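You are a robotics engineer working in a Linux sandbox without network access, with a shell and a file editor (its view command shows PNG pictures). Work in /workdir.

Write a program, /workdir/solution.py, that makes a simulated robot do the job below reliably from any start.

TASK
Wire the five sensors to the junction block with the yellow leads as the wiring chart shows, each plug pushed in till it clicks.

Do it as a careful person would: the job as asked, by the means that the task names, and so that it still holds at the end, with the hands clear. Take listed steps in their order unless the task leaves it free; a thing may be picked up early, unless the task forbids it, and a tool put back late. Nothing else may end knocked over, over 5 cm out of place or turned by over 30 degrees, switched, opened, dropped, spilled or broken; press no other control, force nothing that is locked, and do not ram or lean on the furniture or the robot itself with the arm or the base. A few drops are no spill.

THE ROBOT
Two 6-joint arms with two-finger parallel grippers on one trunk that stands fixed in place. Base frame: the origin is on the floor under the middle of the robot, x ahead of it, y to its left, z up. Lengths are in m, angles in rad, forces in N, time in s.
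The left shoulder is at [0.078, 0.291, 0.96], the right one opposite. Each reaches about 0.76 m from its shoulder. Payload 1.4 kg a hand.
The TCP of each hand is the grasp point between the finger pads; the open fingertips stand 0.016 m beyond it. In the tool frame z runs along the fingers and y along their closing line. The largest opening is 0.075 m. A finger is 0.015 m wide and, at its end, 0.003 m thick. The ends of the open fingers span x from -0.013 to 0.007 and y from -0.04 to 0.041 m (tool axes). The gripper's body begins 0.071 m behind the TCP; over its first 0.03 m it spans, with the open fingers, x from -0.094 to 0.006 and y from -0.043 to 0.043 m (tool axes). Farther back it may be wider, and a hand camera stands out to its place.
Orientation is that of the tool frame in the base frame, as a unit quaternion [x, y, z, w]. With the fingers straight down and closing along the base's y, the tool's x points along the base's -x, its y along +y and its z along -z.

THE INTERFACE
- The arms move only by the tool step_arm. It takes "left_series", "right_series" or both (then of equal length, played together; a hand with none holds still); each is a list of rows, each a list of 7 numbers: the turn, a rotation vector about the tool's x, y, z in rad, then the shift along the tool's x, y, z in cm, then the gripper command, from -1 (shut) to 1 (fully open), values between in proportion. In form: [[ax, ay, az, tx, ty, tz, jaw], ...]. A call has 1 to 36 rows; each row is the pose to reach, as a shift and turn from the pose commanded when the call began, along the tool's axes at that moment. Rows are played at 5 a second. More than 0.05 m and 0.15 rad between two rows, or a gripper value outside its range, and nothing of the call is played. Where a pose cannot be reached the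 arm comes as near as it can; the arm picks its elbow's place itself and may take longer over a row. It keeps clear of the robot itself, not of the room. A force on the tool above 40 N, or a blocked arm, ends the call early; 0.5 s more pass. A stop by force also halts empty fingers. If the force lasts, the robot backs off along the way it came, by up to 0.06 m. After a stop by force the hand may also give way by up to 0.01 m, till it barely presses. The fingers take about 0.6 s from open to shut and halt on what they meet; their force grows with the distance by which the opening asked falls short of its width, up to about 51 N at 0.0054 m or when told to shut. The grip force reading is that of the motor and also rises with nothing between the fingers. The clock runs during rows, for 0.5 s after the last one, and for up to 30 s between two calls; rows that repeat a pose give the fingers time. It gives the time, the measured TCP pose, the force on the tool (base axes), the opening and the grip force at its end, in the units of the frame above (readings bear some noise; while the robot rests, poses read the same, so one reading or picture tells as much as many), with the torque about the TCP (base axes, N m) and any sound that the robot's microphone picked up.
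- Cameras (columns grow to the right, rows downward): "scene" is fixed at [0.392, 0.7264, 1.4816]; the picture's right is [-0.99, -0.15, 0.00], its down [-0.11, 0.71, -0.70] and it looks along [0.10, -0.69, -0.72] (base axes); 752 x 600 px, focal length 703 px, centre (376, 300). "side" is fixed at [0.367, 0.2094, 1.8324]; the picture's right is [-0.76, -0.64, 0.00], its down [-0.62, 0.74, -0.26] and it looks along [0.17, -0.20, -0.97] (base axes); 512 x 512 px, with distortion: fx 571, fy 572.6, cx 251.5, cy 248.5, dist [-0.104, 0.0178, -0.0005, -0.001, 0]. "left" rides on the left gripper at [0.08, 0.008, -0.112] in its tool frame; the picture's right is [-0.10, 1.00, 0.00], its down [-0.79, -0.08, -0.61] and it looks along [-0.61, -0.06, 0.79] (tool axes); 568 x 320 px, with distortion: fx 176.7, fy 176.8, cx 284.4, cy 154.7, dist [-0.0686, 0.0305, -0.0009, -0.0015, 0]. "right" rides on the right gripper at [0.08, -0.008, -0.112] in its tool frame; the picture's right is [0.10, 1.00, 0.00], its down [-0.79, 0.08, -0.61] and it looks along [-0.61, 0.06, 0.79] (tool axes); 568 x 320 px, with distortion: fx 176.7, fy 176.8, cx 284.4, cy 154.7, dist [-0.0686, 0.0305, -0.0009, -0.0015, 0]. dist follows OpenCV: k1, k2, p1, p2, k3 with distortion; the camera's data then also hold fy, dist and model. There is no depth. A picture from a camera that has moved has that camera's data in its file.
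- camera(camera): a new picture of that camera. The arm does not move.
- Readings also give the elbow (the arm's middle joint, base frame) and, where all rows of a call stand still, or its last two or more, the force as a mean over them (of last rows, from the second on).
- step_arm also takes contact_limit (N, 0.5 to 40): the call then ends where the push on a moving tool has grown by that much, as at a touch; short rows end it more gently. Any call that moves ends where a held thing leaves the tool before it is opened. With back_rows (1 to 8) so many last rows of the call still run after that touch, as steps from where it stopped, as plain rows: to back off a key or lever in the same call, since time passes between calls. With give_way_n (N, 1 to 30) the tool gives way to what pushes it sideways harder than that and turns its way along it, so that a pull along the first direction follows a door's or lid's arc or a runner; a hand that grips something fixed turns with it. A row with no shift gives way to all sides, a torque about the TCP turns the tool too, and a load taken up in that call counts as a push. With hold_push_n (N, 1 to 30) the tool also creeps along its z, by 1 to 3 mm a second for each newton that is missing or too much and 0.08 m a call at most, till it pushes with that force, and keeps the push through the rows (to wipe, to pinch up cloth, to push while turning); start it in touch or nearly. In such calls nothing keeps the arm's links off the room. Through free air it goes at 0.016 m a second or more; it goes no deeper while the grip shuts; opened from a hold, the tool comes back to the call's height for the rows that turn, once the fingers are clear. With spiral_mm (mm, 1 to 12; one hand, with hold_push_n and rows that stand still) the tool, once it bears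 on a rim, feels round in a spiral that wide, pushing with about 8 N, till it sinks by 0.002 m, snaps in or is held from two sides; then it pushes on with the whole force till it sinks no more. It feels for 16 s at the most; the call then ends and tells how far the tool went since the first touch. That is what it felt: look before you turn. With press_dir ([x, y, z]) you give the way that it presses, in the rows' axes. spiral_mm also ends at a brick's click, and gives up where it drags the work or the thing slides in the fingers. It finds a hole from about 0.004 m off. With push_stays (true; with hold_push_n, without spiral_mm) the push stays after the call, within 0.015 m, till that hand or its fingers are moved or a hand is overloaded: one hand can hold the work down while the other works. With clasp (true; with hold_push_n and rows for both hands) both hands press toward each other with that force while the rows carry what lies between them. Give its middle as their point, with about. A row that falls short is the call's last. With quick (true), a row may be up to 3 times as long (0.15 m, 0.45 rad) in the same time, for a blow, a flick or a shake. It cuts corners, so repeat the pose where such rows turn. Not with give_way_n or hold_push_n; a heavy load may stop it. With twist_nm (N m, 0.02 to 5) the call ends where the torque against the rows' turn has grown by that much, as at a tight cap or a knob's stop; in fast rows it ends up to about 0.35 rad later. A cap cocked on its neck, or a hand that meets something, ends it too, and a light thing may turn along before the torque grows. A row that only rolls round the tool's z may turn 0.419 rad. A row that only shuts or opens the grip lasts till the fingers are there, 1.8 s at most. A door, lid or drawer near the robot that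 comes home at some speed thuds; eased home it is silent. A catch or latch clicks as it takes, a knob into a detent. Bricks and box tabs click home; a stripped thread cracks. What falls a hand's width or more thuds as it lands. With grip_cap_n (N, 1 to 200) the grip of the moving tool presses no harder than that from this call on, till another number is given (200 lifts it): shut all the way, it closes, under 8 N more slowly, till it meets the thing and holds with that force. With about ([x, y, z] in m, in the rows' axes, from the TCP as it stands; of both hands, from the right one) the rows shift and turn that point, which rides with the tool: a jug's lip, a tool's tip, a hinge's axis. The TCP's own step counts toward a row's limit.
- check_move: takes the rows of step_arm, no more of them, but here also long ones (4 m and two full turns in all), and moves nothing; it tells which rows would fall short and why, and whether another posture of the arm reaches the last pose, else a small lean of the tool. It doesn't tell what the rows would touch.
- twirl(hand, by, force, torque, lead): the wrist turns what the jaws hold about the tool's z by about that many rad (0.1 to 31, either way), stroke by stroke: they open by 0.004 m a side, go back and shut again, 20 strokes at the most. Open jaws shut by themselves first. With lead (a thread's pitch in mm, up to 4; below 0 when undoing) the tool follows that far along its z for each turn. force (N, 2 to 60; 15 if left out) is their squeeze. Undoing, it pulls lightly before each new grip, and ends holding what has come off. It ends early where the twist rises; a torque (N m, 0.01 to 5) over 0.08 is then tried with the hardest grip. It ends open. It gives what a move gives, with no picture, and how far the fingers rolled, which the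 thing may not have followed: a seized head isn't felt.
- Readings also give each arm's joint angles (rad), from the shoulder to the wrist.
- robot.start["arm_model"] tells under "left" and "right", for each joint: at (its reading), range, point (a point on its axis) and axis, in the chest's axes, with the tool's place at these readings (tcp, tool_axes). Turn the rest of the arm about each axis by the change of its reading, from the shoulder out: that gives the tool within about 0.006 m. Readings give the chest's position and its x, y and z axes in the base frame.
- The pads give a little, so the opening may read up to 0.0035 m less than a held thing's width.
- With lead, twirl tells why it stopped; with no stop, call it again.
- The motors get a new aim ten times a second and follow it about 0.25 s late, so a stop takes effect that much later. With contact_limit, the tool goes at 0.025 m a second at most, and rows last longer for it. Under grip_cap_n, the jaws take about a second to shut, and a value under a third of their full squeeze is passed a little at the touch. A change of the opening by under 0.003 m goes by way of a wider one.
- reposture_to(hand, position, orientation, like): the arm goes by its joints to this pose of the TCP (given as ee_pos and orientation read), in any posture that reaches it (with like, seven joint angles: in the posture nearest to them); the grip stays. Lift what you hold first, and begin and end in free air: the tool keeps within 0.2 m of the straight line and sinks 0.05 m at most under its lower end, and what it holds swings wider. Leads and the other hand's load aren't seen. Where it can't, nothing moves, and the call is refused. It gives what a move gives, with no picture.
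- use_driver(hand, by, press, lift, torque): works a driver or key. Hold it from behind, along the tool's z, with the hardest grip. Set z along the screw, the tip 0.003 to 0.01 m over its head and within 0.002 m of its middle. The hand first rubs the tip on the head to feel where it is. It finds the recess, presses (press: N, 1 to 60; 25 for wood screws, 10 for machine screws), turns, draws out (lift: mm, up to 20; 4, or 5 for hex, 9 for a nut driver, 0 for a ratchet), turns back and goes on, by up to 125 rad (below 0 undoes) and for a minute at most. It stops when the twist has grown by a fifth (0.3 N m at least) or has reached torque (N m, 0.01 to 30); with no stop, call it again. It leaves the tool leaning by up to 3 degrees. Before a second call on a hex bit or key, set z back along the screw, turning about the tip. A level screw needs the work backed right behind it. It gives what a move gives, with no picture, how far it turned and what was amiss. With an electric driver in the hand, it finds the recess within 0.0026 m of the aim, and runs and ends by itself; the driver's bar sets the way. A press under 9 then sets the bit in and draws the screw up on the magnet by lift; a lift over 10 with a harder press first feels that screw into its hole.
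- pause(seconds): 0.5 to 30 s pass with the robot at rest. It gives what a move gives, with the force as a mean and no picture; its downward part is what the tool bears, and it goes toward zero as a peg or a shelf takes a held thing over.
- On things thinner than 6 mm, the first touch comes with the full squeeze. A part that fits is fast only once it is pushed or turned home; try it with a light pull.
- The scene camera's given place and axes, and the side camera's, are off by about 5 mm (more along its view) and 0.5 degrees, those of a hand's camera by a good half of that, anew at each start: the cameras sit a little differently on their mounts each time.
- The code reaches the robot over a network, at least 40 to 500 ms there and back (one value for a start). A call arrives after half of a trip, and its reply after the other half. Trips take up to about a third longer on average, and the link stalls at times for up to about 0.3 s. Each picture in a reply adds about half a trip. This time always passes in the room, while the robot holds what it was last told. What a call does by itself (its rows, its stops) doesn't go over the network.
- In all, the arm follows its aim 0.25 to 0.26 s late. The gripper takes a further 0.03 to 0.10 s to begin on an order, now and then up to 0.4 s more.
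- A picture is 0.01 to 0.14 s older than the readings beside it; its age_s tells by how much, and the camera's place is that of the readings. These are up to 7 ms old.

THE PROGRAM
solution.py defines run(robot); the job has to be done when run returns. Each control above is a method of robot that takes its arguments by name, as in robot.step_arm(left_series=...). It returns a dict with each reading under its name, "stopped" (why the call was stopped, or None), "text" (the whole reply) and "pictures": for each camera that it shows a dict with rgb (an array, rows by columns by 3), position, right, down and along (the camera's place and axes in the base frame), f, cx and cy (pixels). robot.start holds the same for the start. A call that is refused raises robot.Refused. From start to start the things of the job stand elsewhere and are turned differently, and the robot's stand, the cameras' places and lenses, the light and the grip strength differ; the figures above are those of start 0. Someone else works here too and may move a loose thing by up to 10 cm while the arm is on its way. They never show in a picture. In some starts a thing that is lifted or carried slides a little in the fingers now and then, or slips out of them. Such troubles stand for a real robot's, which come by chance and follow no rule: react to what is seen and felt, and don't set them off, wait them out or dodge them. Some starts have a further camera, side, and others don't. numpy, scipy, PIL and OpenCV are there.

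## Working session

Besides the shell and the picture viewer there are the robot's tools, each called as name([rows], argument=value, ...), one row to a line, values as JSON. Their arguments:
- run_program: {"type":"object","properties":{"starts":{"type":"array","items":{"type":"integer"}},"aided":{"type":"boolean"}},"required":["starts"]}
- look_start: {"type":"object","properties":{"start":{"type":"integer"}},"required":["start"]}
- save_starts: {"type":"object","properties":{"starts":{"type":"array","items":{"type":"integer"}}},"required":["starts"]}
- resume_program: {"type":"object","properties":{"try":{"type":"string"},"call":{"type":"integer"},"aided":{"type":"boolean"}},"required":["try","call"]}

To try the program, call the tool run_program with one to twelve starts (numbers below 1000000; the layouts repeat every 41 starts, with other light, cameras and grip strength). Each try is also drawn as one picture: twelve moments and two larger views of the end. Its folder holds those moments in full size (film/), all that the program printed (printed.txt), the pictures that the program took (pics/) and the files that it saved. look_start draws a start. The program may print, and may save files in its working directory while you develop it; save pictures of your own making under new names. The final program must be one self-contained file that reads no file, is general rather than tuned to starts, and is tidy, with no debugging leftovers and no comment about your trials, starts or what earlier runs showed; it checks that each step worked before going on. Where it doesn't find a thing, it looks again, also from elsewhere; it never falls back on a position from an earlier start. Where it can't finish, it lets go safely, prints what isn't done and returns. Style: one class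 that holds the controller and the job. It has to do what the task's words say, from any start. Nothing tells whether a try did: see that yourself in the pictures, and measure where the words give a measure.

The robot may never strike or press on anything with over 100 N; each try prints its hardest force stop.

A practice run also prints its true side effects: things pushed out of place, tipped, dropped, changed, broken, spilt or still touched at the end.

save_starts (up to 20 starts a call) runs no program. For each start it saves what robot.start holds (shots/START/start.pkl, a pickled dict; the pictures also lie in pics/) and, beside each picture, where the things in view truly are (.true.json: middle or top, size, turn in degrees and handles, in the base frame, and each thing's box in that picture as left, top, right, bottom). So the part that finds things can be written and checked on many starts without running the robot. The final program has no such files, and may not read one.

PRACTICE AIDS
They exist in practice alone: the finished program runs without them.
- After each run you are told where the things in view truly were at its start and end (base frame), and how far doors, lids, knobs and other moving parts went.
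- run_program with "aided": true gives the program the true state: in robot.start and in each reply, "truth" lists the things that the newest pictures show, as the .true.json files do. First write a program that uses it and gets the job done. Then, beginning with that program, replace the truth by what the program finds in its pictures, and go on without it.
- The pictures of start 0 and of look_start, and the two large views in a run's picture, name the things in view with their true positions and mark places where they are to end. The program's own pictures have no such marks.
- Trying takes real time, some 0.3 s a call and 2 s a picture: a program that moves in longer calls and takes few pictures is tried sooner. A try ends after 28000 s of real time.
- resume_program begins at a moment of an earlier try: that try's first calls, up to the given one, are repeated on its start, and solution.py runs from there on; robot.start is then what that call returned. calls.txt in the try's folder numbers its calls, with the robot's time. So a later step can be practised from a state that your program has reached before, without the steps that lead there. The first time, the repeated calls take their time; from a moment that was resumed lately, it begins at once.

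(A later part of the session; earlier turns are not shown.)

```bash
cd /workdir; ls; ls src dev runs; cat build.sh; wc -l src/*; cat src/00_head.py src/10_kin.py
```

```text
build.sh
dev
pics
runs
shots
solution.py
src
start0
tmp
dev:
__pycache__
ba.py
ba2.py
base.py
cam.py
kfit.py
kin.py
mont.py
reg0.py
t1.py
t2.py
truecam.py
wiring.py

runs:
002_start0
003_start0
004_start14
004_start5
004_start8
005_start14
005_start5
005_start8
006_start0
007_start0
007_start1
008_start0
008_start1

src:
00_head.py
10_kin.py
20_move.py
30_plate.py
#!/bin/bash
cd /workdir && cat src/[0-9]*.py > dev/wiring.py
  135 src/00_head.py
   87 src/10_kin.py
   67 src/20_move.py
  235 src/30_plate.py
  524 total
"""Wire five sensors to the junction block as the wiring chart shows."""
import itertools
from types import SimpleNamespace as Record

import cv2
import numpy as np
from scipy.optimize import least_squares, linear_sum_assignment
from scipy.spatial.transform import Rotation

HANDS = {"left": 1, "right": -1}
UP = np.array([0.0, 0.0, 1.0])
MM = 0.001

COLOURS = {"blue": (35, 90, 195), "red": (195, 35, 40), "purple": (135, 70, 185),
           "orange": (240, 120, 30), "green": (35, 135, 65), "yellow": (215, 205, 35),
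           "white": (235, 235, 235), "dark": (50, 50, 53), "steel": (160, 165, 170),
           "wood": (175, 145, 105)}
YELLOW, WHITE, DARK, STEEL, WOOD = range(5, 10)
SENSOR_NAMES = ("RAM UP", "RAM DOWN", "GAUGE", "FEEDER", "DIAL")

# The mounting plate in mm, from the mouth of the middle port: x away from the labels, y along it.
PORT_Y = (84, 42, 0, -42, -84)
SENSOR_Y = (305, 235, 165, -185, -275)
SENSOR_X, SENSOR_Z, PLATE_Z, TABLE_Z = 2, 8, -24, -28

# The hand in its tool frame.
FINGER_APEX = np.array([0.006, 0.0387, 0.0145])
JOINT_LAG = np.array([0.005, 0.012, 0.009, 0.010, 0.009, 0.007])

# What is calibrated for each arm, and the spread expected of it.
BASE, OFFSET, SAG, MOUNT, LOCAL = (slice(0, 3), slice(3, 9), slice(9, 13), slice(13, 19),
                                   slice(19, 25))
SPREAD = np.r_[[0.012] * 3, 0.015, 0.01, 0.015, 0.035, 0.025, 0.05, [0.008] * 4,
               [0.003] * 3, [0.007] * 3, [0.0012] * 3, [0.004] * 3]


def unit(v):
    v = np.asarray(v, float)
    return v / np.maximum(np.linalg.norm(v, axis=-1, keepdims=True), 1e-12)


def turn(v):
    return Rotation.from_rotvec(v).as_matrix()


def pose(rotation, position):
    matrix = np.eye(4)
    matrix[:3, :3], matrix[:3, 3] = rotation, position
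    return matrix


def axes(z, x):
    """The rotation with this z axis and its x axis nearest to x."""
    z = unit(z)
    x = unit(np.asarray(x, float) - np.dot(x, z) * z)
    return np.column_stack([x, np.cross(z, x), z])


def nudge(v):
    """A pose from a shift and a rotation vector."""
    return pose(turn(v[3:]), v[:3])


def between(a, b):
    """The shift and rotation vector that lead from pose a to pose b, in a's axes."""
    step = np.linalg.inv(a) @ b
    return np.r_[step[:3, 3], Rotation.from_matrix(step[:3, :3]).as_rotvec()]


def apply(matrix, points):
    return np.asarray(points, float) @ matrix[:3, :3].T + matrix[:3, 3]


def shifted(matrix, by):
    return pose(matrix[:3, :3], matrix[:3, 3] + by)


def project(view, points, place=None):
    """Pixels of world points; what lies behind the camera lands far outside the picture."""
    place = view.pose if place is None else place
    local = (np.asarray(points, float) - place[:3, 3]) @ place[:3, :3]
    depth = np.maximum(local[..., 2], 1e-5)
    x, y = np.clip(local[..., 0] / depth, -3, 3), np.clip(local[..., 1] / depth, -3, 3)
    k1, k2, p1, p2, k3 = view.dist
    r = x * x + y * y
    gain = 1 + r * (k1 + r * (k2 + r * k3))
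    u = x * gain + 2 * p1 * x * y + p2 * (r + 2 * x * x)
    v = y * gain + p1 * (r + 2 * y * y) + 2 * p2 * x * y
    return np.stack([view.K[0, 0] * u + view.K[0, 2], view.K[1, 1] * v + view.K[1, 2]], -1)


def sight(view, pixels):
    """Unit directions of pixels in the world."""
    pixels = np.asarray(pixels, float)
    flat = cv2.undistortPointsIter(pixels.reshape(-1, 1, 2), view.K, view.dist, None, None,
                                   (3, 30, 1e-8)).reshape(-1, 2)
    rays = np.c_[flat, np.ones(len(flat))] @ view.pose[:3, :3].T
    return unit(rays).reshape(pixels.shape[:-1] + (3,))


def at_height(view, pixels, z):
    rays, eye = sight(view, pixels), view.pose[:3, 3]
    return eye + rays * (z - eye[2]) / np.minimum(rays[..., 2:], -1e-3)


def sample(image, pixels, outside=0.0):
    """The image at a 2-D array of pixels."""
    pixels = np.clip(pixels, -10, 5000).astype(np.float32)
    return cv2.remap(image, pixels[..., 0], pixels[..., 1], cv2.INTER_LINEAR,
                     borderValue=(outside,) * 4)


def blur(image, sigma):
    return cv2.GaussianBlur(image, (0, 0), sigma)


def ramp(value, low, high):
    return np.clip((value - low) / (high - low), 0, 1)


class Wiring:
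    """The controller of both arms and the wiring job."""

    def __init__(self, robot):
        self.robot = robot
        self.reading = dict(robot.start)
        self.links = {hand: self.measure_links(hand) for hand in HANDS}
        self.error = {hand: np.zeros(len(SPREAD)) for hand in HANDS}
        self.doubt = {hand: np.diag(SPREAD ** 2) for hand in HANDS}
        self.aim = {hand: self.joints(hand) for hand in HANDS}
        self.fixed_at = dict(self.aim)
        self.jaw = {hand: 1.0 for hand in HANDS}
        self.stripes = list(range(5))
        self.plate = None
        self.table = None

    # ---------------------------------------------------------------- kinematics

    def measure_links(self, hand):
        """Link lengths and joint ranges, from the arm model turned to a square posture."""
        model = self.robot.start["arm_model"][hand]
        square = np.array([0, 0, 0, np.pi / 2, 0, np.pi / 2, 0])
        chain, points, ranges = pose(np.eye(3), self.robot.start["chest position"]), [], []
        for joint, along in zip((0, 1, 3, 4, 5, 6), (2, 1, 1, 1, 2, 0)):
            point = apply(chain, model["point"][joint])
            axis = chain[:3, :3] @ unit(model["axis"][joint])
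            rotation = turn(axis * (square[joint] - model["at"][joint]))
            chain = pose(rotation, point - rotation @ point) @ chain
            points.append(point)
            ranges.append(np.sort(np.sign(axis[along]) * (model["range"][joint] - square[joint])))
        fore, tool = points[3] - points[2], chain[:3, 3] - points[4]
        return Record(foot=np.r_[points[0][:2], points[1][2]], shoulder=(points[1] - points[0])[0],
                      upper=(points[2] - points[1])[2], fore=np.hypot(fore[0], fore[2]),
                      bend=np.arctan2(fore[0], fore[2]), wrist=(points[4] - points[3])[0],
                      tool=np.array([-tool[2], 0, tool[0]]), ranges=np.array(ranges))

    def forward(self, hand, q):
        arm = self.links[hand]
        fore, pitch = q[1] + q[2] + arm.bend, q[1] + q[2] + q[3]
        reach = (arm.shoulder + arm.upper * np.sin(q[1]) + arm.fore * np.sin(fore)
                 + arm.wrist * np.cos(pitch))
        height = arm.upper * np.cos(q[1]) + arm.fore * np.cos(fore) - arm.wrist * np.sin(pitch)
        a, b, c, d, e = turn([[0, 0, q[0]], [0, pitch, 0], [0, 0, q[4]], [q[5], 0, 0],
                              [0, np.pi / 2, 0]])
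        rotation = a @ b @ c @ d @ e
        return pose(rotation, arm.foot + a @ [reach, 0, height] + rotation @ arm.tool)

    def inverse(self, hand, tool):
        """Joint angles for a pose; beyond reach the elbow's angle leaves its range."""
        arm = self.links[hand]
        centre = apply(tool, -arm.tool) - arm.foot
        swing = np.arctan2(centre[1], centre[0])
        m = turn([0, 0, -swing]) @ tool[:3, :3]
        pitch = np.arctan2(-m[2, 2], m[0, 2])
        reach = np.hypot(centre[0], centre[1]) - arm.shoulder - arm.wrist * np.cos(pitch)
        height = centre[2] + arm.wrist * np.sin(pitch)
        cosine = (reach ** 2 + height ** 2 - arm.upper ** 2 - arm.fore ** 2) / (
            2 * arm.upper * arm.fore)
        elbow = np.arccos(max(cosine, -1)) if cosine <= 1 else 1 - cosine
        lean = np.arctan2(reach, height) - np.arctan2(arm.fore * np.sin(elbow),
                                                      arm.upper + arm.fore * np.cos(elbow))
        return np.array([swing, lean, elbow - arm.bend, pitch - lean - elbow + arm.bend,
                         np.arcsin(np.clip(m[1, 2], -1, 1)), np.arctan2(m[1, 0], m[1, 1])])

    def margin(self, hand, q):
        """How far (rad) a posture is from the joints' ends and from a straight elbow."""
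        arm = self.links[hand]
        return min((q - arm.ranges[:, 0]).min(), (arm.ranges[:, 1] - q).min(),
                   (q[2] + arm.bend - 0.2) / 2)

    def read_pose(self, hand):
        return pose(Rotation.from_quat(self.reading[hand + "_orientation"]).as_matrix(),
                    self.reading[hand + "_ee_pos"])

    def joints(self, hand):
        return self.inverse(hand, self.read_pose(hand))

    @staticmethod
    def joint_error(q, error):
        pitch = q[1] + q[2] + q[3]
        load = [2 * np.sin(q[1]) - 1, np.cos(q[1] + q[2]) - 1, np.cos(pitch),
                np.sin(pitch) * np.sin(q[4])]
        return error[OFFSET] + np.r_[0, error[SAG] * load, 0]

    def kinship(self, hand, q):
        """How much of the error seen at the last camera fix still holds in posture q."""
        return np.exp(-np.linalg.norm(q - self.fixed_at[hand]) / 0.8)

    def tool(self, hand, q=None, error=None):
        """Where the tool truly is when the joints read q."""
        q = self.joints(hand) if q is None else q
        error = self.error[hand] if error is None else error
        arm = shifted(self.forward(hand, q + self.joint_error(q, error)), error[BASE])
        return arm @ nudge(error[LOCAL] * self.kinship(hand, q))

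    def posture(self, hand, tool):
        """The joint readings at which the tool truly has this pose."""
        error = self.error[hand]
        tool = shifted(tool, -error[BASE])
        q = self.inverse(hand, tool) - error[OFFSET]
        tool = tool @ nudge(-error[LOCAL] * self.kinship(hand, q))
        return self.inverse(hand, tool) - self.joint_error(q, error)
```

```bash
cd /workdir; cat src/20_move.py src/30_plate.py
```

```text
    # -------------------------------------------------------------------- motion

    def note(self, reply):
        self.reading.update(reply)
        return reply

    def force(self, hand):
        mean = hand + "_mean force"
        return np.array(self.reading[mean if mean in self.reading["text"]
                                     else hand + "_contact_force"])

    def play(self, hand, postures, **options):
        """Command these postures in turn, with rows put in where a step is too long."""
        path = [self.aim[hand]]
        for goal in postures:
            start = path[-1]
            for count in itertools.count(1):
                steps = [start + (goal - start) * k / count for k in range(count + 1)]
                tools = [self.forward(hand, q) for q in steps]
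                moves = np.array([between(a, b) for a, b in zip(tools, tools[1:])])
                if (np.linalg.norm(moves.reshape(-1, 2, 3), axis=2) < (0.04, 0.14)).all():
                    break
            path += steps[1:]
        for first in range(0, len(path) - 1, 36):
            part = path[first:first + 37]
            origin = self.forward(hand, part[0])
            moves = [between(origin, self.forward(hand, q)) for q in part[1:]]
            rows = [np.r_[m[3:], 100 * m[:3], self.jaw[hand]].tolist() for m in moves]
            reply = self.note(self.robot.step_arm(**{hand + "_series": rows}, **options))
            self.aim[hand] = part[-1]
            if reply["stopped"] or "out of reach" in reply["text"]:
                self.aim[hand] = self.joints(hand)
                break
        return reply

    def set_jaw(self, hand, opening, rows=2, **options):
        self.jaw[hand] = float(np.clip(opening / 0.0375 - 1, -1, 1))
        return self.play(hand, [self.aim[hand]] * rows, **options)

    @staticmethod
    def lag(q):
        """How far each joint trails its command through friction."""
        return JOINT_LAG * [1, 0.55 + 1.1 * max(np.sin(q[1]), 0), 1, 1, 1, 1]

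    def glide(self, hand, goal, step=0.02, rest=1, **options):
        """Take the tool along a straight line, each joint's command leading by its friction."""
        q = self.joints(hand)
        start = self.tool(hand)
        move = between(start, goal)
        count = int(np.ceil(max(np.linalg.norm(move[:3]) / step,
                                np.linalg.norm(move[3:]) / 0.1, 1)))
        lead, path = self.aim[hand] - q, []
        for k in range(1, count + 1):
            ahead = self.posture(hand, start @ nudge(move * k / count))
            way, share = np.sign(ahead - q), ramp(np.abs(ahead - q), 0.0003, 0.002)
            wanted = way * np.clip(way * lead, self.lag(ahead), 1.6 * self.lag(ahead))
            lead, q = lead + share * (wanted - lead), ahead
            path.append(q + lead)
        return self.play(hand, path + path[-1:] * rest, **options)

    def settle(self, hand, goal, point, within, tries=4):
        """Close in on a pose until a point of the tool is within these x, y, z bounds of it."""
        for _ in range(tries):
            if (np.abs(apply(goal, point) - apply(self.tool(hand), point)) < within).all():
                break
            self.glide(hand, goal, 0.008)

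    # -------------------------------------------------- cameras and the mounting plate

    def view_of(self, name, picture):
        rotation = np.column_stack([picture["right"], picture["down"], picture["along"]])
        view = Record(name=name, rgb=np.asarray(picture["rgb"], np.float32), fixed=False,
                      pose=pose(Rotation.from_matrix(rotation).as_matrix(), picture["position"]),
                      K=np.array([[picture["f"], 0, picture["cx"]],
                                  [0, picture.get("fy", picture["f"]), picture["cy"]], [0, 0, 1]]),
                      dist=np.array(picture.get("dist", np.zeros(5)), float))
        if name in HANDS:
            view.q = self.joints(name)
            view.mount = np.linalg.inv(self.read_pose(name)) @ view.pose
            view.pose = self.eye(view)
        return view

    def eye(self, view, error=None):
        """Where a hand's camera truly was."""
        error = self.error[view.name] if error is None else error
        return self.tool(view.name, view.q, error) @ view.mount @ nudge(error[MOUNT])

    def look(self, name, fix=True):
        """A new picture; a hand's picture also corrects that arm's calibration."""
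        view = self.view_of(name, self.robot.camera(camera=name)["pictures"][name])
        if name in HANDS and fix:
            self.fix_hand(view)
        return view

    def plate_edges(self):
        """Points on the plate's colour edges: place, outward normal, both colours, weight."""
        rows = []

        def edge(a, b, z, normal, inner, outer, weight, count):
            for t in (np.arange(count) + 0.5) / count:
                x, y = np.add(a, np.subtract(b, a) * t)
                rows.append([x * MM, y * MM, z * MM, *normal, 0, inner, outer, weight])

        for y, s in itertools.product(PORT_Y, (1, -1)):
            edge((-33.4, y + 12.3 * s), (-16.8, y + 12.3 * s), 0, (0, s), WHITE, YELLOW, 1, 5)
            edge((-34.35, y + 6 * s), (-34.35, y + 11.5 * s), 0, (-1, 0), WHITE, YELLOW, 1, 2)
            edge((-15.75, y + 6 * s), (-15.75, y + 11.5 * s), 0, (1, 0), WHITE, YELLOW, 1, 3)
        for y, stripe in zip(SENSOR_Y, self.stripes):
            edge((-34.85, y - 21), (-34.85, y + 21), SENSOR_Z, (-1, 0), WHITE, DARK, 0.7, 8)
            edge((-20.25, y - 21), (-20.25, y + 21), SENSOR_Z, (1, 0), WHITE, stripe, 1, 8)
            edge((-12.2, y - 21), (-12.2, y + 21), SENSOR_Z, (1, 0), stripe, DARK, 1, 8)
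            for s in (1, -1):
                side = y + 23.35 * s
                edge((-18.8, side), (-13.7, side), SENSOR_Z, (0, s), stripe, DARK, 1, 3)
                edge((-33.4, side), (-21.8, side), SENSOR_Z, (0, s), WHITE, DARK, 0.7, 3)
        edge((20.2, -105), (20.2, 105), -1, (1, 0), YELLOW, STEEL, 0.7, 30)
        edge((-54.5, -330), (-54.5, 340), TABLE_Z + 1, (-1, 0), STEEL, WOOD, 0.2, 40)
        rows = np.array(rows)
        return Record(points=rows[:, :3], normals=rows[:, 3:6], inner=rows[:, 6].astype(int),
                      outer=rows[:, 7].astype(int), weight=rows[:, 8])

    def plate_patches(self):
        """Points inside the plate's coloured areas, and their colours."""
        rows = []
        for y, s in itertools.product(PORT_Y, (1, -1)):
            rows += [(x, y + 9 * s, 0, WHITE) for x in (-31, -25, -20)]
            rows += [(x, y + d * s, 0, YELLOW) for x, d in ((-25, 17), (-11, 12), (15, 6), (2, 16))]
        for (y, stripe), d in itertools.product(zip(SENSOR_Y, self.stripes), range(-18, 19, 9)):
            rows += [(x, y + d, SENSOR_Z, colour) for x, colour in
                     ((-15.5, stripe), (-17, stripe), (-22.5, WHITE), (-9, DARK))]
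        rows = np.array(rows)
        return rows[:, :3] * MM, rows[:, 3].astype(int)

    @staticmethod
    def colour_maps(rgb):
        """How much each pixel looks like each colour up to DARK."""
        value = rgb.max(2)
        tint, level = (rgb + 8) / (value[..., None] + 8), value / np.percentile(value, 75)
        maps = []
        for index, colour in enumerate(list(COLOURS.values())[:DARK]):
            gap = (tint - np.add(colour, 8) / (max(colour) + 8)) ** 2
            gap = gap @ (1, 1, 0.3 if index == YELLOW else 1)
            floor = 0.55 if index == WHITE else 0.2
            maps.append(np.exp(-gap / (0.03 if index >= YELLOW else 0.05))
                        * ramp(level, floor, floor + 0.25))
        return np.array(maps + [ramp(level, 0.65, 0.45)], np.float32)

    def match_colours(self, view, doubt):
        """The camera correction, drawn from its doubt, that best lays the plate on its colours."""
        points, colours = self.plate_patches()
        points = apply(np.linalg.inv(view.pose) @ self.plate, points)
        maps = np.pad(self.colour_maps(view.rgb) - 0.25, ((0, 0), (1, 1), (1, 1)))
        root, random = np.linalg.cholesky(doubt), np.random.default_rng(0)
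        draws = np.vstack([np.zeros(6), 1.3 * random.normal(size=(2500, 6))])
        for stage, sigma in enumerate((3, 2, 1.5, 1)):
            soft = np.array([blur(m, sigma) for m in maps])
            soft[:, [0, -1]] = soft[:, :, [0, -1]] = 0
            moves = draws @ root.T
            local = (points - moves[:, None, :3]) @ turn(moves[:, 3:])
            u, v = np.moveaxis(np.round(project(view, local, np.eye(4))).astype(int) + 1, -1, 0)
            score = soft[colours, v.clip(0, soft.shape[1] - 1), u.clip(0, soft.shape[2] - 1)]
            best = draws[np.argsort(0.3 * (draws ** 2).sum(1) - score.sum(1))[:20]]
            draws = np.vstack([best, np.repeat(best, 50, 0)
                               + 0.35 * 0.7 ** stage * random.normal(size=(1000, 6))])
        return root @ best[0]

    def match_edges(self, view, place, edges, reach):
        """Seek each edge point along its normal: points, pixels, normals, weights, total weight."""
        points = apply(self.plate, edges.points)
        outward = edges.normals @ self.plate[:3, :3].T * MM
        pixels = project(view, points, place)
        along = project(view, points + np.cross(outward, UP), place) - pixels
        normals = unit(along[:, ::-1] * (1, -1))
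        scale = (normals * (project(view, points + outward, place) - pixels)).sum(1)
        normals *= np.sign(scale)[:, None]
        steps = np.arange(-reach - 2, reach + 2.01, 0.5)
        profile = sample(view.rgb, pixels[:, None] + steps[:, None] * normals[:, None])
        palette = np.array(list(COLOURS.values()), float)
        inner, outer = palette[edges.inner], palette[edges.outer]
        contrast = np.linalg.norm(inner - outer, axis=1)[:, None]
        wanted = np.hstack([inner, outer])[:, None]
        seen = np.concatenate([profile[:, :-6], profile[:, 6:]], 2)
        gain = (seen * wanted).sum(2) / (wanted ** 2).sum(2)
        misfit = np.linalg.norm(seen - gain[..., None] * wanted, axis=2) / (gain * contrast + 1)
        slope = ((profile[:, 1:-5] - profile[:, 5:-1]) * (inner - outer)[:, None]).sum(2)
        slope /= contrast ** 2
        before, here, after, misfit = slope[:, :-2], slope[:, 1:-1], slope[:, 2:], misfit[:, 1:-1]
        merit = np.where((here >= before) & (here > after) & (misfit < 0.45) & (here > 0.15),
                         here * (0.7 - misfit), -1)
        best = np.arange(len(merit)), merit.argmax(1)
        offset = steps[4:-4][best[1]] + 0.25 * (before - after)[best] / np.minimum(
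            (before - 2 * here + after)[best], -1e-6)
        weight = (edges.weight * ramp(np.abs(scale), 0.15, 0.7)
                  * ramp(np.linalg.norm(along, axis=1), 0, 1)
                  * ((pixels > 4) & (pixels < np.array(view.rgb.shape[1::-1]) - 5)).all(1))
        found = (merit[best] > 0) & (weight > 0)
        pixels = pixels + offset[:, None] * normals
        return points[found], pixels[found], normals[found], weight[found], weight.sum()

    def register(self, view, doubt):
        """The camera correction that fits the plate, with its remaining doubt; None if unsure."""
        move, edges = self.match_colours(view, doubt), self.plate_edges()
        whiten = np.linalg.inv(np.linalg.cholesky(doubt))
        for reach in (5, 3, 2, 1.5):
            points, pixels, normals, weight, total = self.match_edges(
                view, view.pose @ nudge(move), edges, reach)

            def miss(v):
                return ((project(view, points, view.pose @ nudge(v)) - pixels) * normals).sum(1)

            def cost(v):
                r = miss(v) / (0.3 * reach)
                return np.r_[np.sign(r) * np.sqrt(np.log1p(r * r)) * weight, whiten @ v]

            fit = least_squares(cost, move, x_scale=np.sqrt(np.diag(doubt)), max_nfev=25)
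            move = fit.x
        support = weight[np.abs(miss(move)) < 0.7].sum()
        view.support = support, total
        if support < max(12, 0.4 * total):
            return None
        return move, np.linalg.inv(fit.jac.T @ fit.jac)

    def fix_hand(self, view):
        """Update an arm's calibration from how its camera sees the plate."""
        hand = view.name
        error, keep = self.error[hand], np.ones(len(SPREAD))
        keep[LOCAL] = 0.97 * self.kinship(hand, view.q)
        error *= keep
        doubt = self.doubt[hand] * np.outer(keep, keep) + np.diag((1 - keep ** 2) * SPREAD ** 2)
        self.fixed_at[hand], self.doubt[hand] = view.q, doubt
        view.pose = self.eye(view)
        slope = np.array([between(view.pose, self.eye(view, error + 1e-5 * step)) / 1e-5
                          for step in np.eye(len(SPREAD))]).T
        before = slope @ doubt @ slope.T
        found = self.register(view, before)
        if found:
            gain = doubt @ slope.T @ np.linalg.inv(before)
            error += gain @ found[0]
            doubt += gain @ (found[1] - before) @ gain.T
            view.pose, view.fixed = self.eye(view), True

    def fix_fingers(self, views):
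        """Calibrate a camera's mount from the open fingertips, dark in all of these views."""
        view, hand = views[-1], views[-1].name
        error, doubt = self.error[hand], self.doubt[hand]
        bright = np.max([v.rgb.max(2) / np.percentile(v.rgb.max(2), 75) for v in views], 0)

        def tips(e):
            return project(view, FINGER_APEX * [[1, 1, 1], [1, -1, 1]],
                           view.mount @ nudge(e[MOUNT])).ravel()

        grid = np.stack(np.meshgrid(np.arange(-14, 14.1, 0.25), np.arange(-14, 24.1, 0.25)), -1)
        seen = []
        for guess in tips(error).reshape(2, 2):
            patch = sample(bright.astype(np.float32), guess + grid)
            dark = patch < 0.5 * np.percentile(patch, 5) + 0.5 * min(np.percentile(patch, 70), 1.1)
            _, labels, stats, _ = cv2.connectedComponentsWithStats(dark.astype(np.uint8))
            if len(stats) < 2:
                return False
            finger = grid[labels == 1 + stats[1:, cv2.CC_STAT_AREA].argmax()]
            top = finger[:, 1].min()
            seen += [guess[0] + finger[finger[:, 1] < top + 1.3, 0].mean(), guess[1] + top]
        miss = seen - tips(error)
        if np.abs(miss).max() > 13 or np.abs(miss[:2] - miss[2:]).max() > 7:
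            return False
        slope = np.array([(tips(error + 1e-5 * step) - tips(error)) / 1e-5
                          for step in np.eye(len(SPREAD))]).T
        gain = doubt @ slope.T @ np.linalg.inv(slope @ doubt @ slope.T + 0.4 ** 2 * np.eye(4))
        error += gain @ miss
        doubt -= gain @ slope @ doubt
        return True

    def find_plate(self, view):
        """Seek the level plate anywhere before the robot; True if this view shows it."""
        cell, (points, colours) = 0.004, self.plate_patches()
        xs, ys = np.arange(0.05, 0.95, cell), np.arange(-0.8, 0.8, cell)
        maps, best = self.colour_maps(view.rgb), (0,)
        maps[:YELLOW] = maps[:YELLOW].max(0)
        for z in np.arange(0.65, 0.9, 0.02):
            pixels = project(view, np.stack(np.meshgrid(xs, ys, [z], indexing="ij"), -1)[:, :, 0])
            flat = np.pad([blur(sample(m, pixels), 0.8) for m in maps], ((0,), (90,), (90,)))
            for yaw in np.arange(-0.3, 0.31, 0.025):
                cells = np.round(points @ turn(yaw * UP).T / cell).astype(int) + 90
                score = sum(flat[c, i:i + len(xs), j:j + len(ys)]
                            for c, (i, j, _) in zip(colours, cells))
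                i, j = np.unravel_index(score.argmax(), score.shape)
                best = max(best, (score[i, j], xs[i], ys[j], z, yaw))
        if best[0] < 0.15 * len(points):
            return False
        self.plate = pose(turn(best[4] * UP), best[1:4])
        slope = np.array([between(view.pose, self.plate @ nudge(1e-5 * step)
                                  @ np.linalg.inv(self.plate) @ view.pose) / 1e-5
                          for step in np.eye(6)]).T
        spread = np.diag([0.006, 0.015, 0.015, 0.0003, 0.0003, 0.02]) ** 2
        found = self.register(view, slope @ spread @ slope.T)
        if not found:
            return False
        self.plate = view.pose @ np.linalg.inv(view.pose @ nudge(found[0])) @ self.plate
        self.plate = pose(axes(UP, self.plate[:3, 0]), self.plate[:3, 3])
        self.table = self.plate[2, 3] + TABLE_Z * MM
        return True
```

View /workdir/start0/pics/000_scene.png

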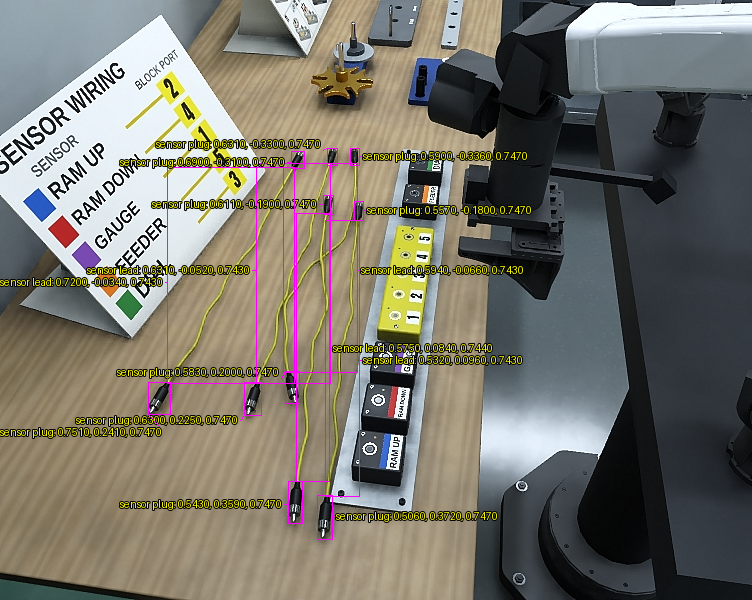

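```bash
cd /workdir; sed -i 's|fore, tool = points\[3\] - points\[2\], chain\[:3, 3\] - points\[4\]|fore, tool = points[3] - points[2], apply(chain, model["tcp"]) - points[4]|' src/10_kin.py; ./build.sh; cat dev/base.py dev/mont.py dev/truecam.py; cat solution.py; cat dev/t2.py
```

```text
import numpy as np, pickle
from kin import *
np.set_printoptions(precision=4,suppress=True,linewidth=170)
UP=np.array([0,0,1.])
def frame(z,x):
    z=unit(z); x=unit(np.asarray(x,float)-np.dot(x,z)*z)
    return np.column_stack([x,np.cross(z,x),z])
class Base:
    def __init__(s,robot):
        s.robot=robot; s.r=dict(robot.start)
        st=robot.start if 'arm_model' in robot.start else pickle.load(open('/workdir/shots/0/start.pkl','rb'))
        s.arm={h:Arm(st,h) for h in ('left','right')}
        s.jaw={h:(1 if s.r[h+'_gripper_force']<5 else -1) for h in ('left','right')}; s.log=[]
    def upd(s,r):
        s.r.update(r); s.last=r; return r
    def pose(s,h): return np.array(s.r[h+'_ee_pos']),Rot.from_quat(s.r[h+'_orientation']).as_matrix()
    def q(s,h): return np.array(s.r[h+'_joint angles'])
    def F(s,h): return np.array(s.last.get(h+'_mean force',s.r[h+'_contact_force']))
    def play(s,h,poses,ref=None,jaw=None,**kw):
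        if jaw is not None: s.jaw[h]=jaw
        p0,R0=ref or s.pose(h)
        for i in range(0,len(poses),36):
            ch=poses[i:i+36]
            rows=[[*map(float,logr(R0.T@R)),*map(float,100*R0.T@(p-p0)),float(s.jaw[h])] for p,R in ch]
            r=s.upd(s.robot.step_arm(**{h+'_series':rows},**kw))
            if r['stopped']: print('STOPPED',r['stopped']); break
            p0,R0=ch[-1]
        for l in r['text'].split('\n'):
            if not l.startswith(('left_','right_','chest','clock','left joints','right joints')): print('   >>',l)
        return r
    def line(s,h,p,R=None,v=0.03,hold=0,**kw):
        p0,R0=kw.get('ref') or s.pose(h); R=R0 if R is None else R; p=np.array(p,float)
        w=logr(R0.T@R); n=int(max(1,np.ceil(np.linalg.norm(p-p0)/v),np.ceil(np.linalg.norm(w)/0.13)))
        return s.play(h,[(p0+(p-p0)*t,R0@rotv(w*t)) for t in list(np.arange(1,n+1)/n)+[1]*hold],**kw)
    def joint(s,h,p,R,q0=None,**kw):
        a=s.arm[h]; qa=s.q(h); qb,e=a.ik(np.array(p,float),R,qa if q0 is None else q0)
        if e>0.002: print('IK short',e,qb)
        n=1
        while True:
            P=[a.fk(qa+(qb-qa)*t) for t in np.arange(n+1)/n]
            if all(np.linalg.norm(A[0]-B[0])<0.04 and np.linalg.norm(logr(A[1].T@B[1]))<0.135 for A,B in zip(P,P[1:])): break
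            n+=1
        r=s.play(h,P[1:],ref=P[0],**kw)
        return qb
    def err(s,h,p,R):
        pp,RR=s.pose(h); return np.round((pp-p)*1000,1),np.round(np.degrees(logr(RR@R.T)),1)
    def pic(s,c,tag=''):
        r=s.robot.camera(camera=c); p=r['pictures'][c]
        if 'truth' in r: s.r['truth']=r['truth']
        s.log.append(dict(cam=c,tag=tag,pic=p,r={k:v for k,v in s.r.items() if k not in('pictures','arm_model')}))
        return p
    def save(s): pickle.dump(s.log,open('log.pkl','wb'))
    def plugs(s): return [t for t in s.r['truth'] if t['name']=='sensor plug']
import sys,pickle,cv2,numpy as np,glob
def last(): return sorted(glob.glob('/workdir/runs/*'),key=lambda s:int(s.split('/')[-1].split('_')[0]))[-1]
def rundir(n): return last() if n in('l',None) else (glob.glob(f'/workdir/runs/{int(n):03d}_*')[0] if '_' not in str(n) else '/workdir/runs/%03d_start%s'%(int(n.split('_')[0]),n.split('_')[1]))
def load(n=None): return pickle.load(open(rundir(n)+'/log.pkl','rb'))
def mont(ims,cols,out='/workdir/tmp/m.png',w=None):
    if w: ims=[cv2.resize(i,(w,int(i.shape[0]*w/i.shape[1])),interpolation=cv2.INTER_CUBIC if w>i.shape[1] else cv2.INTER_AREA) for i in ims]
    ims=[i if i.ndim==3 else np.dstack([i]*3) for i in ims]
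    W=max(i.shape[1] for i in ims); rows=[]
    for k in range(0,len(ims),cols):
        ch=ims[k:k+cols]; H=max(i.shape[0] for i in ch); r=np.zeros((H,W*cols,3),np.uint8)
        for j,i in enumerate(ch): r[:i.shape[0],j*W:j*W+i.shape[1]]=np.clip(i,0,255)
        rows.append(r)
    cv2.imwrite(out,np.vstack(rows)[...,::-1])
def lab(im,t):
    im=np.ascontiguousarray(im).copy(); cv2.putText(im,str(t),(3,13),0,0.45,(0,0,0),3); cv2.putText(im,str(t),(3,13),0,0.45,(0,255,255),1); return im
if __name__=='__main__':
    L=load(sys.argv[1]); idx=eval(sys.argv[2]) if len(sys.argv)>2 and sys.argv[2]!='all' else range(len(L))
    mont([lab(L[i]['pic']['rgb'],f"{i} {L[i]['cam']} {L[i]['tag']}") for i in idx],int(sys.argv[3]) if len(sys.argv)>3 else 3,w=int(sys.argv[4]) if len(sys.argv)>4 else None)
# refine a fixed camera's pose from the true boxes of the plugs (development only)
import json,pickle
from cam import *
from scipy.optimize import least_squares
def truth(i):
    th={}
    for c in ['scene','side','left','right']:
        for t in json.load(open(f'/workdir/shots/{i}/pics/000_{c}.true.json'))['things']:
            th.setdefault((t['name'],tuple(t.get('centre',[0]))),t)
    P=np.array([t['centre'] for t in th.values() if t['name']=='sensor plug'])
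    leads=[]
    for t in th.values():
        if t['name']=='sensor lead':
            C=np.array(t['corners']); e=[C[C[:,1].argmax()],C[C[:,1].argmin()]]
            ids=[np.abs(np.linalg.norm(P-x-[0,s*0.026,0],axis=1)).argmin() for x,s in zip(e,(1,-1))]
            leads.append([(P[k],unit((P[k]-x)*[1,1,0])) for k,x in zip(ids,e)])
    return leads
def truecam(i,name):
    c=Cam(pickle.load(open(f'/workdir/shots/{i}/start.pkl','rb'))['pictures'][name])
    T=[t for t in json.load(open(f'/workdir/shots/{i}/pics/000_{name}.true.json'))['things'] if t['name']=='sensor plug' and 'box' in t]
    X=np.array([t['centre'] for t in T]); B=np.array([t['box'] for t in T]); uv=(B[:,:2]+B[:,2:])/2
    p0,R0=c.p.copy(),c.R.copy()
    def f(v):
        c.p=p0+v[:3]; c.R=rotv(v[3:])@R0
        return np.r_[(c.proj(X)-uv).ravel()/0.5,v[:3]/0.004,v[3:]/0.006]
    r=least_squares(f,np.zeros(6),loss='soft_l1'); f(r.x); return c,r.x
import sys; sys.path.insert(0,'/workdir/dev')
from base import *
J6=[0,1,3,4,5,6]
def run(robot):
    f=open('out.txt','w')
    b=Base(robot)
    for h,sg in (('left',1),('right',-1)):
        a=b.arm[h]; cmd=b.pose(h); rng=np.random.default_rng(0)
        def qm(): return a.ik(*b.pose(h),b.q(h))[0]
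        def goq(qs,tag,tgt=None):
            nonlocal cmd
            P=[a.fk(q) for q in qs]; b.play(h,P,ref=cmd,jaw=-1); cmd=P[-1]; tgt=qs[-1] if tgt is None else tgt
            print(tag,b.err(h,*a.fk(tgt))[0],'dq',np.round((tgt-qm())*1000).astype(int)[J6],b.F(h),file=f)
        for p in ([0.33,0.2*sg,0.85],[0.5,0.02*sg,0.85]):
            R=frame([0.5,0,-0.87],[-1,0,0]); b.line(h,p,R,ref=cmd); cmd=(np.array(p),R)
            q0,_=a.ik(*cmd,b.q(h)); one=np.array([1,1,0,-1,1,1,1.])*0.8; print(h,p,file=f)
            for s in (1,-1):
                goq([q0+s*one*0.06],'fast%d'%s)
                goq([q0+s*one*0.06*(1-t) for t in np.arange(1,7)/6],'slow%d'%-s)
            for s,(A0,A1,n,rep) in zip((1,-1,1,-1),((0.03,0.004,12,1),(0.03,0.004,12,1),(0.022,0.004,8,2),(0.022,0.004,8,2))):
                bb=np.array([.6,1,0,-1,1,.6,.6])
                goq([q0+s*one*0.05]*2+[q0+bb*A*(-1)**k for k,A in enumerate(np.linspace(A0,A1,n)) for _ in range(rep)]+[q0],f'dither{rep}')
        b.joint(h,[0.25,sg*0.5,1.0],frame([0.3,0,-1],[-1,0,0]))
    f.close()
import sys; sys.path.insert(0,'/workdir/dev')
from wiring import *; from mont import *; import time
np.set_printoptions(precision=4,suppress=True,linewidth=170)
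out={}
for i in range(20):
    d=pickle.load(open(f'/workdir/shots/{i}/start.pkl','rb')); w=Wiring(Record(start=d)); s=f'{i}'
    if i==0: print(w.links['left'],w.joints('left'),d['left_joint angles'],between(w.forward('left',w.joints('left')),w.read_pose('left')))
    for c in ('scene','side'):
        v=w.view_of(c,d['pictures'][c]); t=time.time(); ok=w.find_plate(v)
        if w.plate is not None: s+=f' | {ok} {w.plate[:3,3]} {np.degrees(w.plate[1,0]):.1f} {np.round(getattr(v,"support",0))} {time.time()-t:.1f}s'
        if ok: out[i,c]=w.plate
    print(s)
pickle.dump(out,open('/workdir/tmp/plates.pkl','wb'))
```

```bash
cd /workdir; ls shots/0 shots/0/pics; cat shots/0/pics/*scene*.true.json | head -60; ls runs/005_start5 runs/005_start5/pics | head -30
```

```text
shots/0:
pics
start.pkl

shots/0/pics:
000_left.json
000_left.png
000_left.true.json
000_right.json
000_right.png
000_right.true.json
000_scene.json
000_scene.png
000_scene.true.json
000_side.json
000_side.png
000_side.true.json
{"time_s": 0.0, "things": [{"name": "sensor lead", "centre": [0.532, 0.096, 0.743], "corners": [[0.555, -0.154, 0.747], [0.555, -0.154, 0.747], [0.508, 0.346, 0.747], [0.508, 0.346, 0.747]], "top_z": 0.747, "box": [325, 220, 359, 496]}, {"name": "sensor plug", "centre": [0.506, 0.372, 0.747], "size": [0.013, 0.013, 0.045], "yaw": -171.0, "tilt": 90, "foot_top_z": [0.74, 0.753], "box": [317, 495, 332, 539]}, {"name": "sensor plug", "centre": [0.557, -0.18, 0.747], "size": [0.013, 0.013, 0.045], "yaw": 17.0, "tilt": 90, "foot_top_z": [0.74, 0.753], "box": [354, 201, 363, 220]}, {"name": "sensor lead", "centre": [0.594, -0.066, 0.743], "corners": [[0.585, -0.31, 0.747], [0.593, 0.175, 0.747], [0.593, 0.175, 0.747], [0.585, -0.31, 0.747]], "top_z": 0.747, "box": [283, 163, 357, 372]},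 {"name": "sensor plug", "centre": [0.583, 0.2, 0.747], "size": [0.013, 0.013, 0.045], "yaw": 19.0, "tilt": 90, "foot_top_z": [0.74, 0.753], "box": [285, 371, 299, 403]}, {"name": "sensor plug", "centre": [0.59, -0.336, 0.747], "size": [0.013, 0.013, 0.045], "yaw": 11.0, "tilt": 90, "foot_top_z": [0.74, 0.753], "box": [350, 148, 359, 165]}, {"name": "sensor lead", "centre": [0.631, -0.052, 0.743], "corners": [[0.631, -0.303, 0.747], [0.631, -0.303, 0.747], [0.63, 0.199, 0.747], [0.63, 0.199, 0.747]], "top_z": 0.747, "box": [256, 163, 330, 383]}, {"name": "sensor plug", "centre": [0.63, 0.225, 0.747], "size": [0.013, 0.013, 0.045], "yaw": 6.0, "tilt": 90, "foot_top_z": [0.74, 0.753], "box": [244, 382, 261, 415]}, {"name": "sensor plug", "centre": [0.631, -0.33, 0.747], "size": [0.013, 0.013, 0.045], "yaw": 4.0, "tilt": 90, "foot_top_z": [0.74, 0.753], "box": [327, 148, 337, 165]}, {"name": "sensor lead", "centre": [0.575, 0.084, 0.744], "corners": [[0.609, -0.164, 0.747], [0.609, -0.164, 0.747], [0.546, 0.333, 0.747], [0.546, 0.333, 0.747]], "top_z": 0.747, "box": [296, 213, 329, 481]}, {"name": "sensor plug", "centre": [0.543, 0.359, 0.747], "size": [0.013, 0.013, 0.045], "yaw": 1.0, "tilt": 90, "foot_top_z": [0.74, 0.753], "box": [288, 481, 302, 523]}, {"name": "sensor plug", "centre": [0.611, -0.19, 0.747], "size": [0.013, 0.013, 0.045], "yaw": -87.0, "tilt": 90, "foot_top_z": [0.74, 0.753], "box": [323, 195, 333, 214]}, {"name": "sensor lead", "centre": [0.72, -0.034, 0.743], "corners": [[0.693, -0.284, 0.747], [0.748, 0.215, 0.747], [0.748, 0.215, 0.747], [0.693, -0.284, 0.747]], "top_z": 0.747, "box": [167, 167, 294, 383]}, {"name": "sensor plug", "centre": [0.751, 0.241, 0.747], "size": [0.013, 0.013, 0.045], "yaw": -5.0, "tilt": 90, "foot_top_z": [0.74, 0.753], "box":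 [148, 382, 170, 414]}, {"name": "sensor plug", "centre": [0.69, -0.31, 0.747], "size": [0.013, 0.013, 0.045], "yaw": -6.0, "tilt": 90, "foot_top_z": [0.74, 0.753], "box": [291, 151, 304, 168]}, {"name": "foot bush", "centre": [0.447, -0.558, 0.755], "size": [0.022, 0.022, 0.02], "yaw": 180.0, "tilt": 0, "foot_top_z": [0.745, 0.765]}]}runs/005_start5:
calls.txt
film
film.png
log.pkl
pics
printed.txt
solution.py

runs/005_start5/pics:
000_left.json
000_left.png
000_right.json
000_right.png
000_scene.json
000_scene.png
000_side.json
000_side.png
003_scene.json
003_scene.png
007_left.json
007_left.png
012_left.json
012_left.png
017_left.json
017_left.png
021_left.json
021_left.png
026_left.json
026_left.png
```

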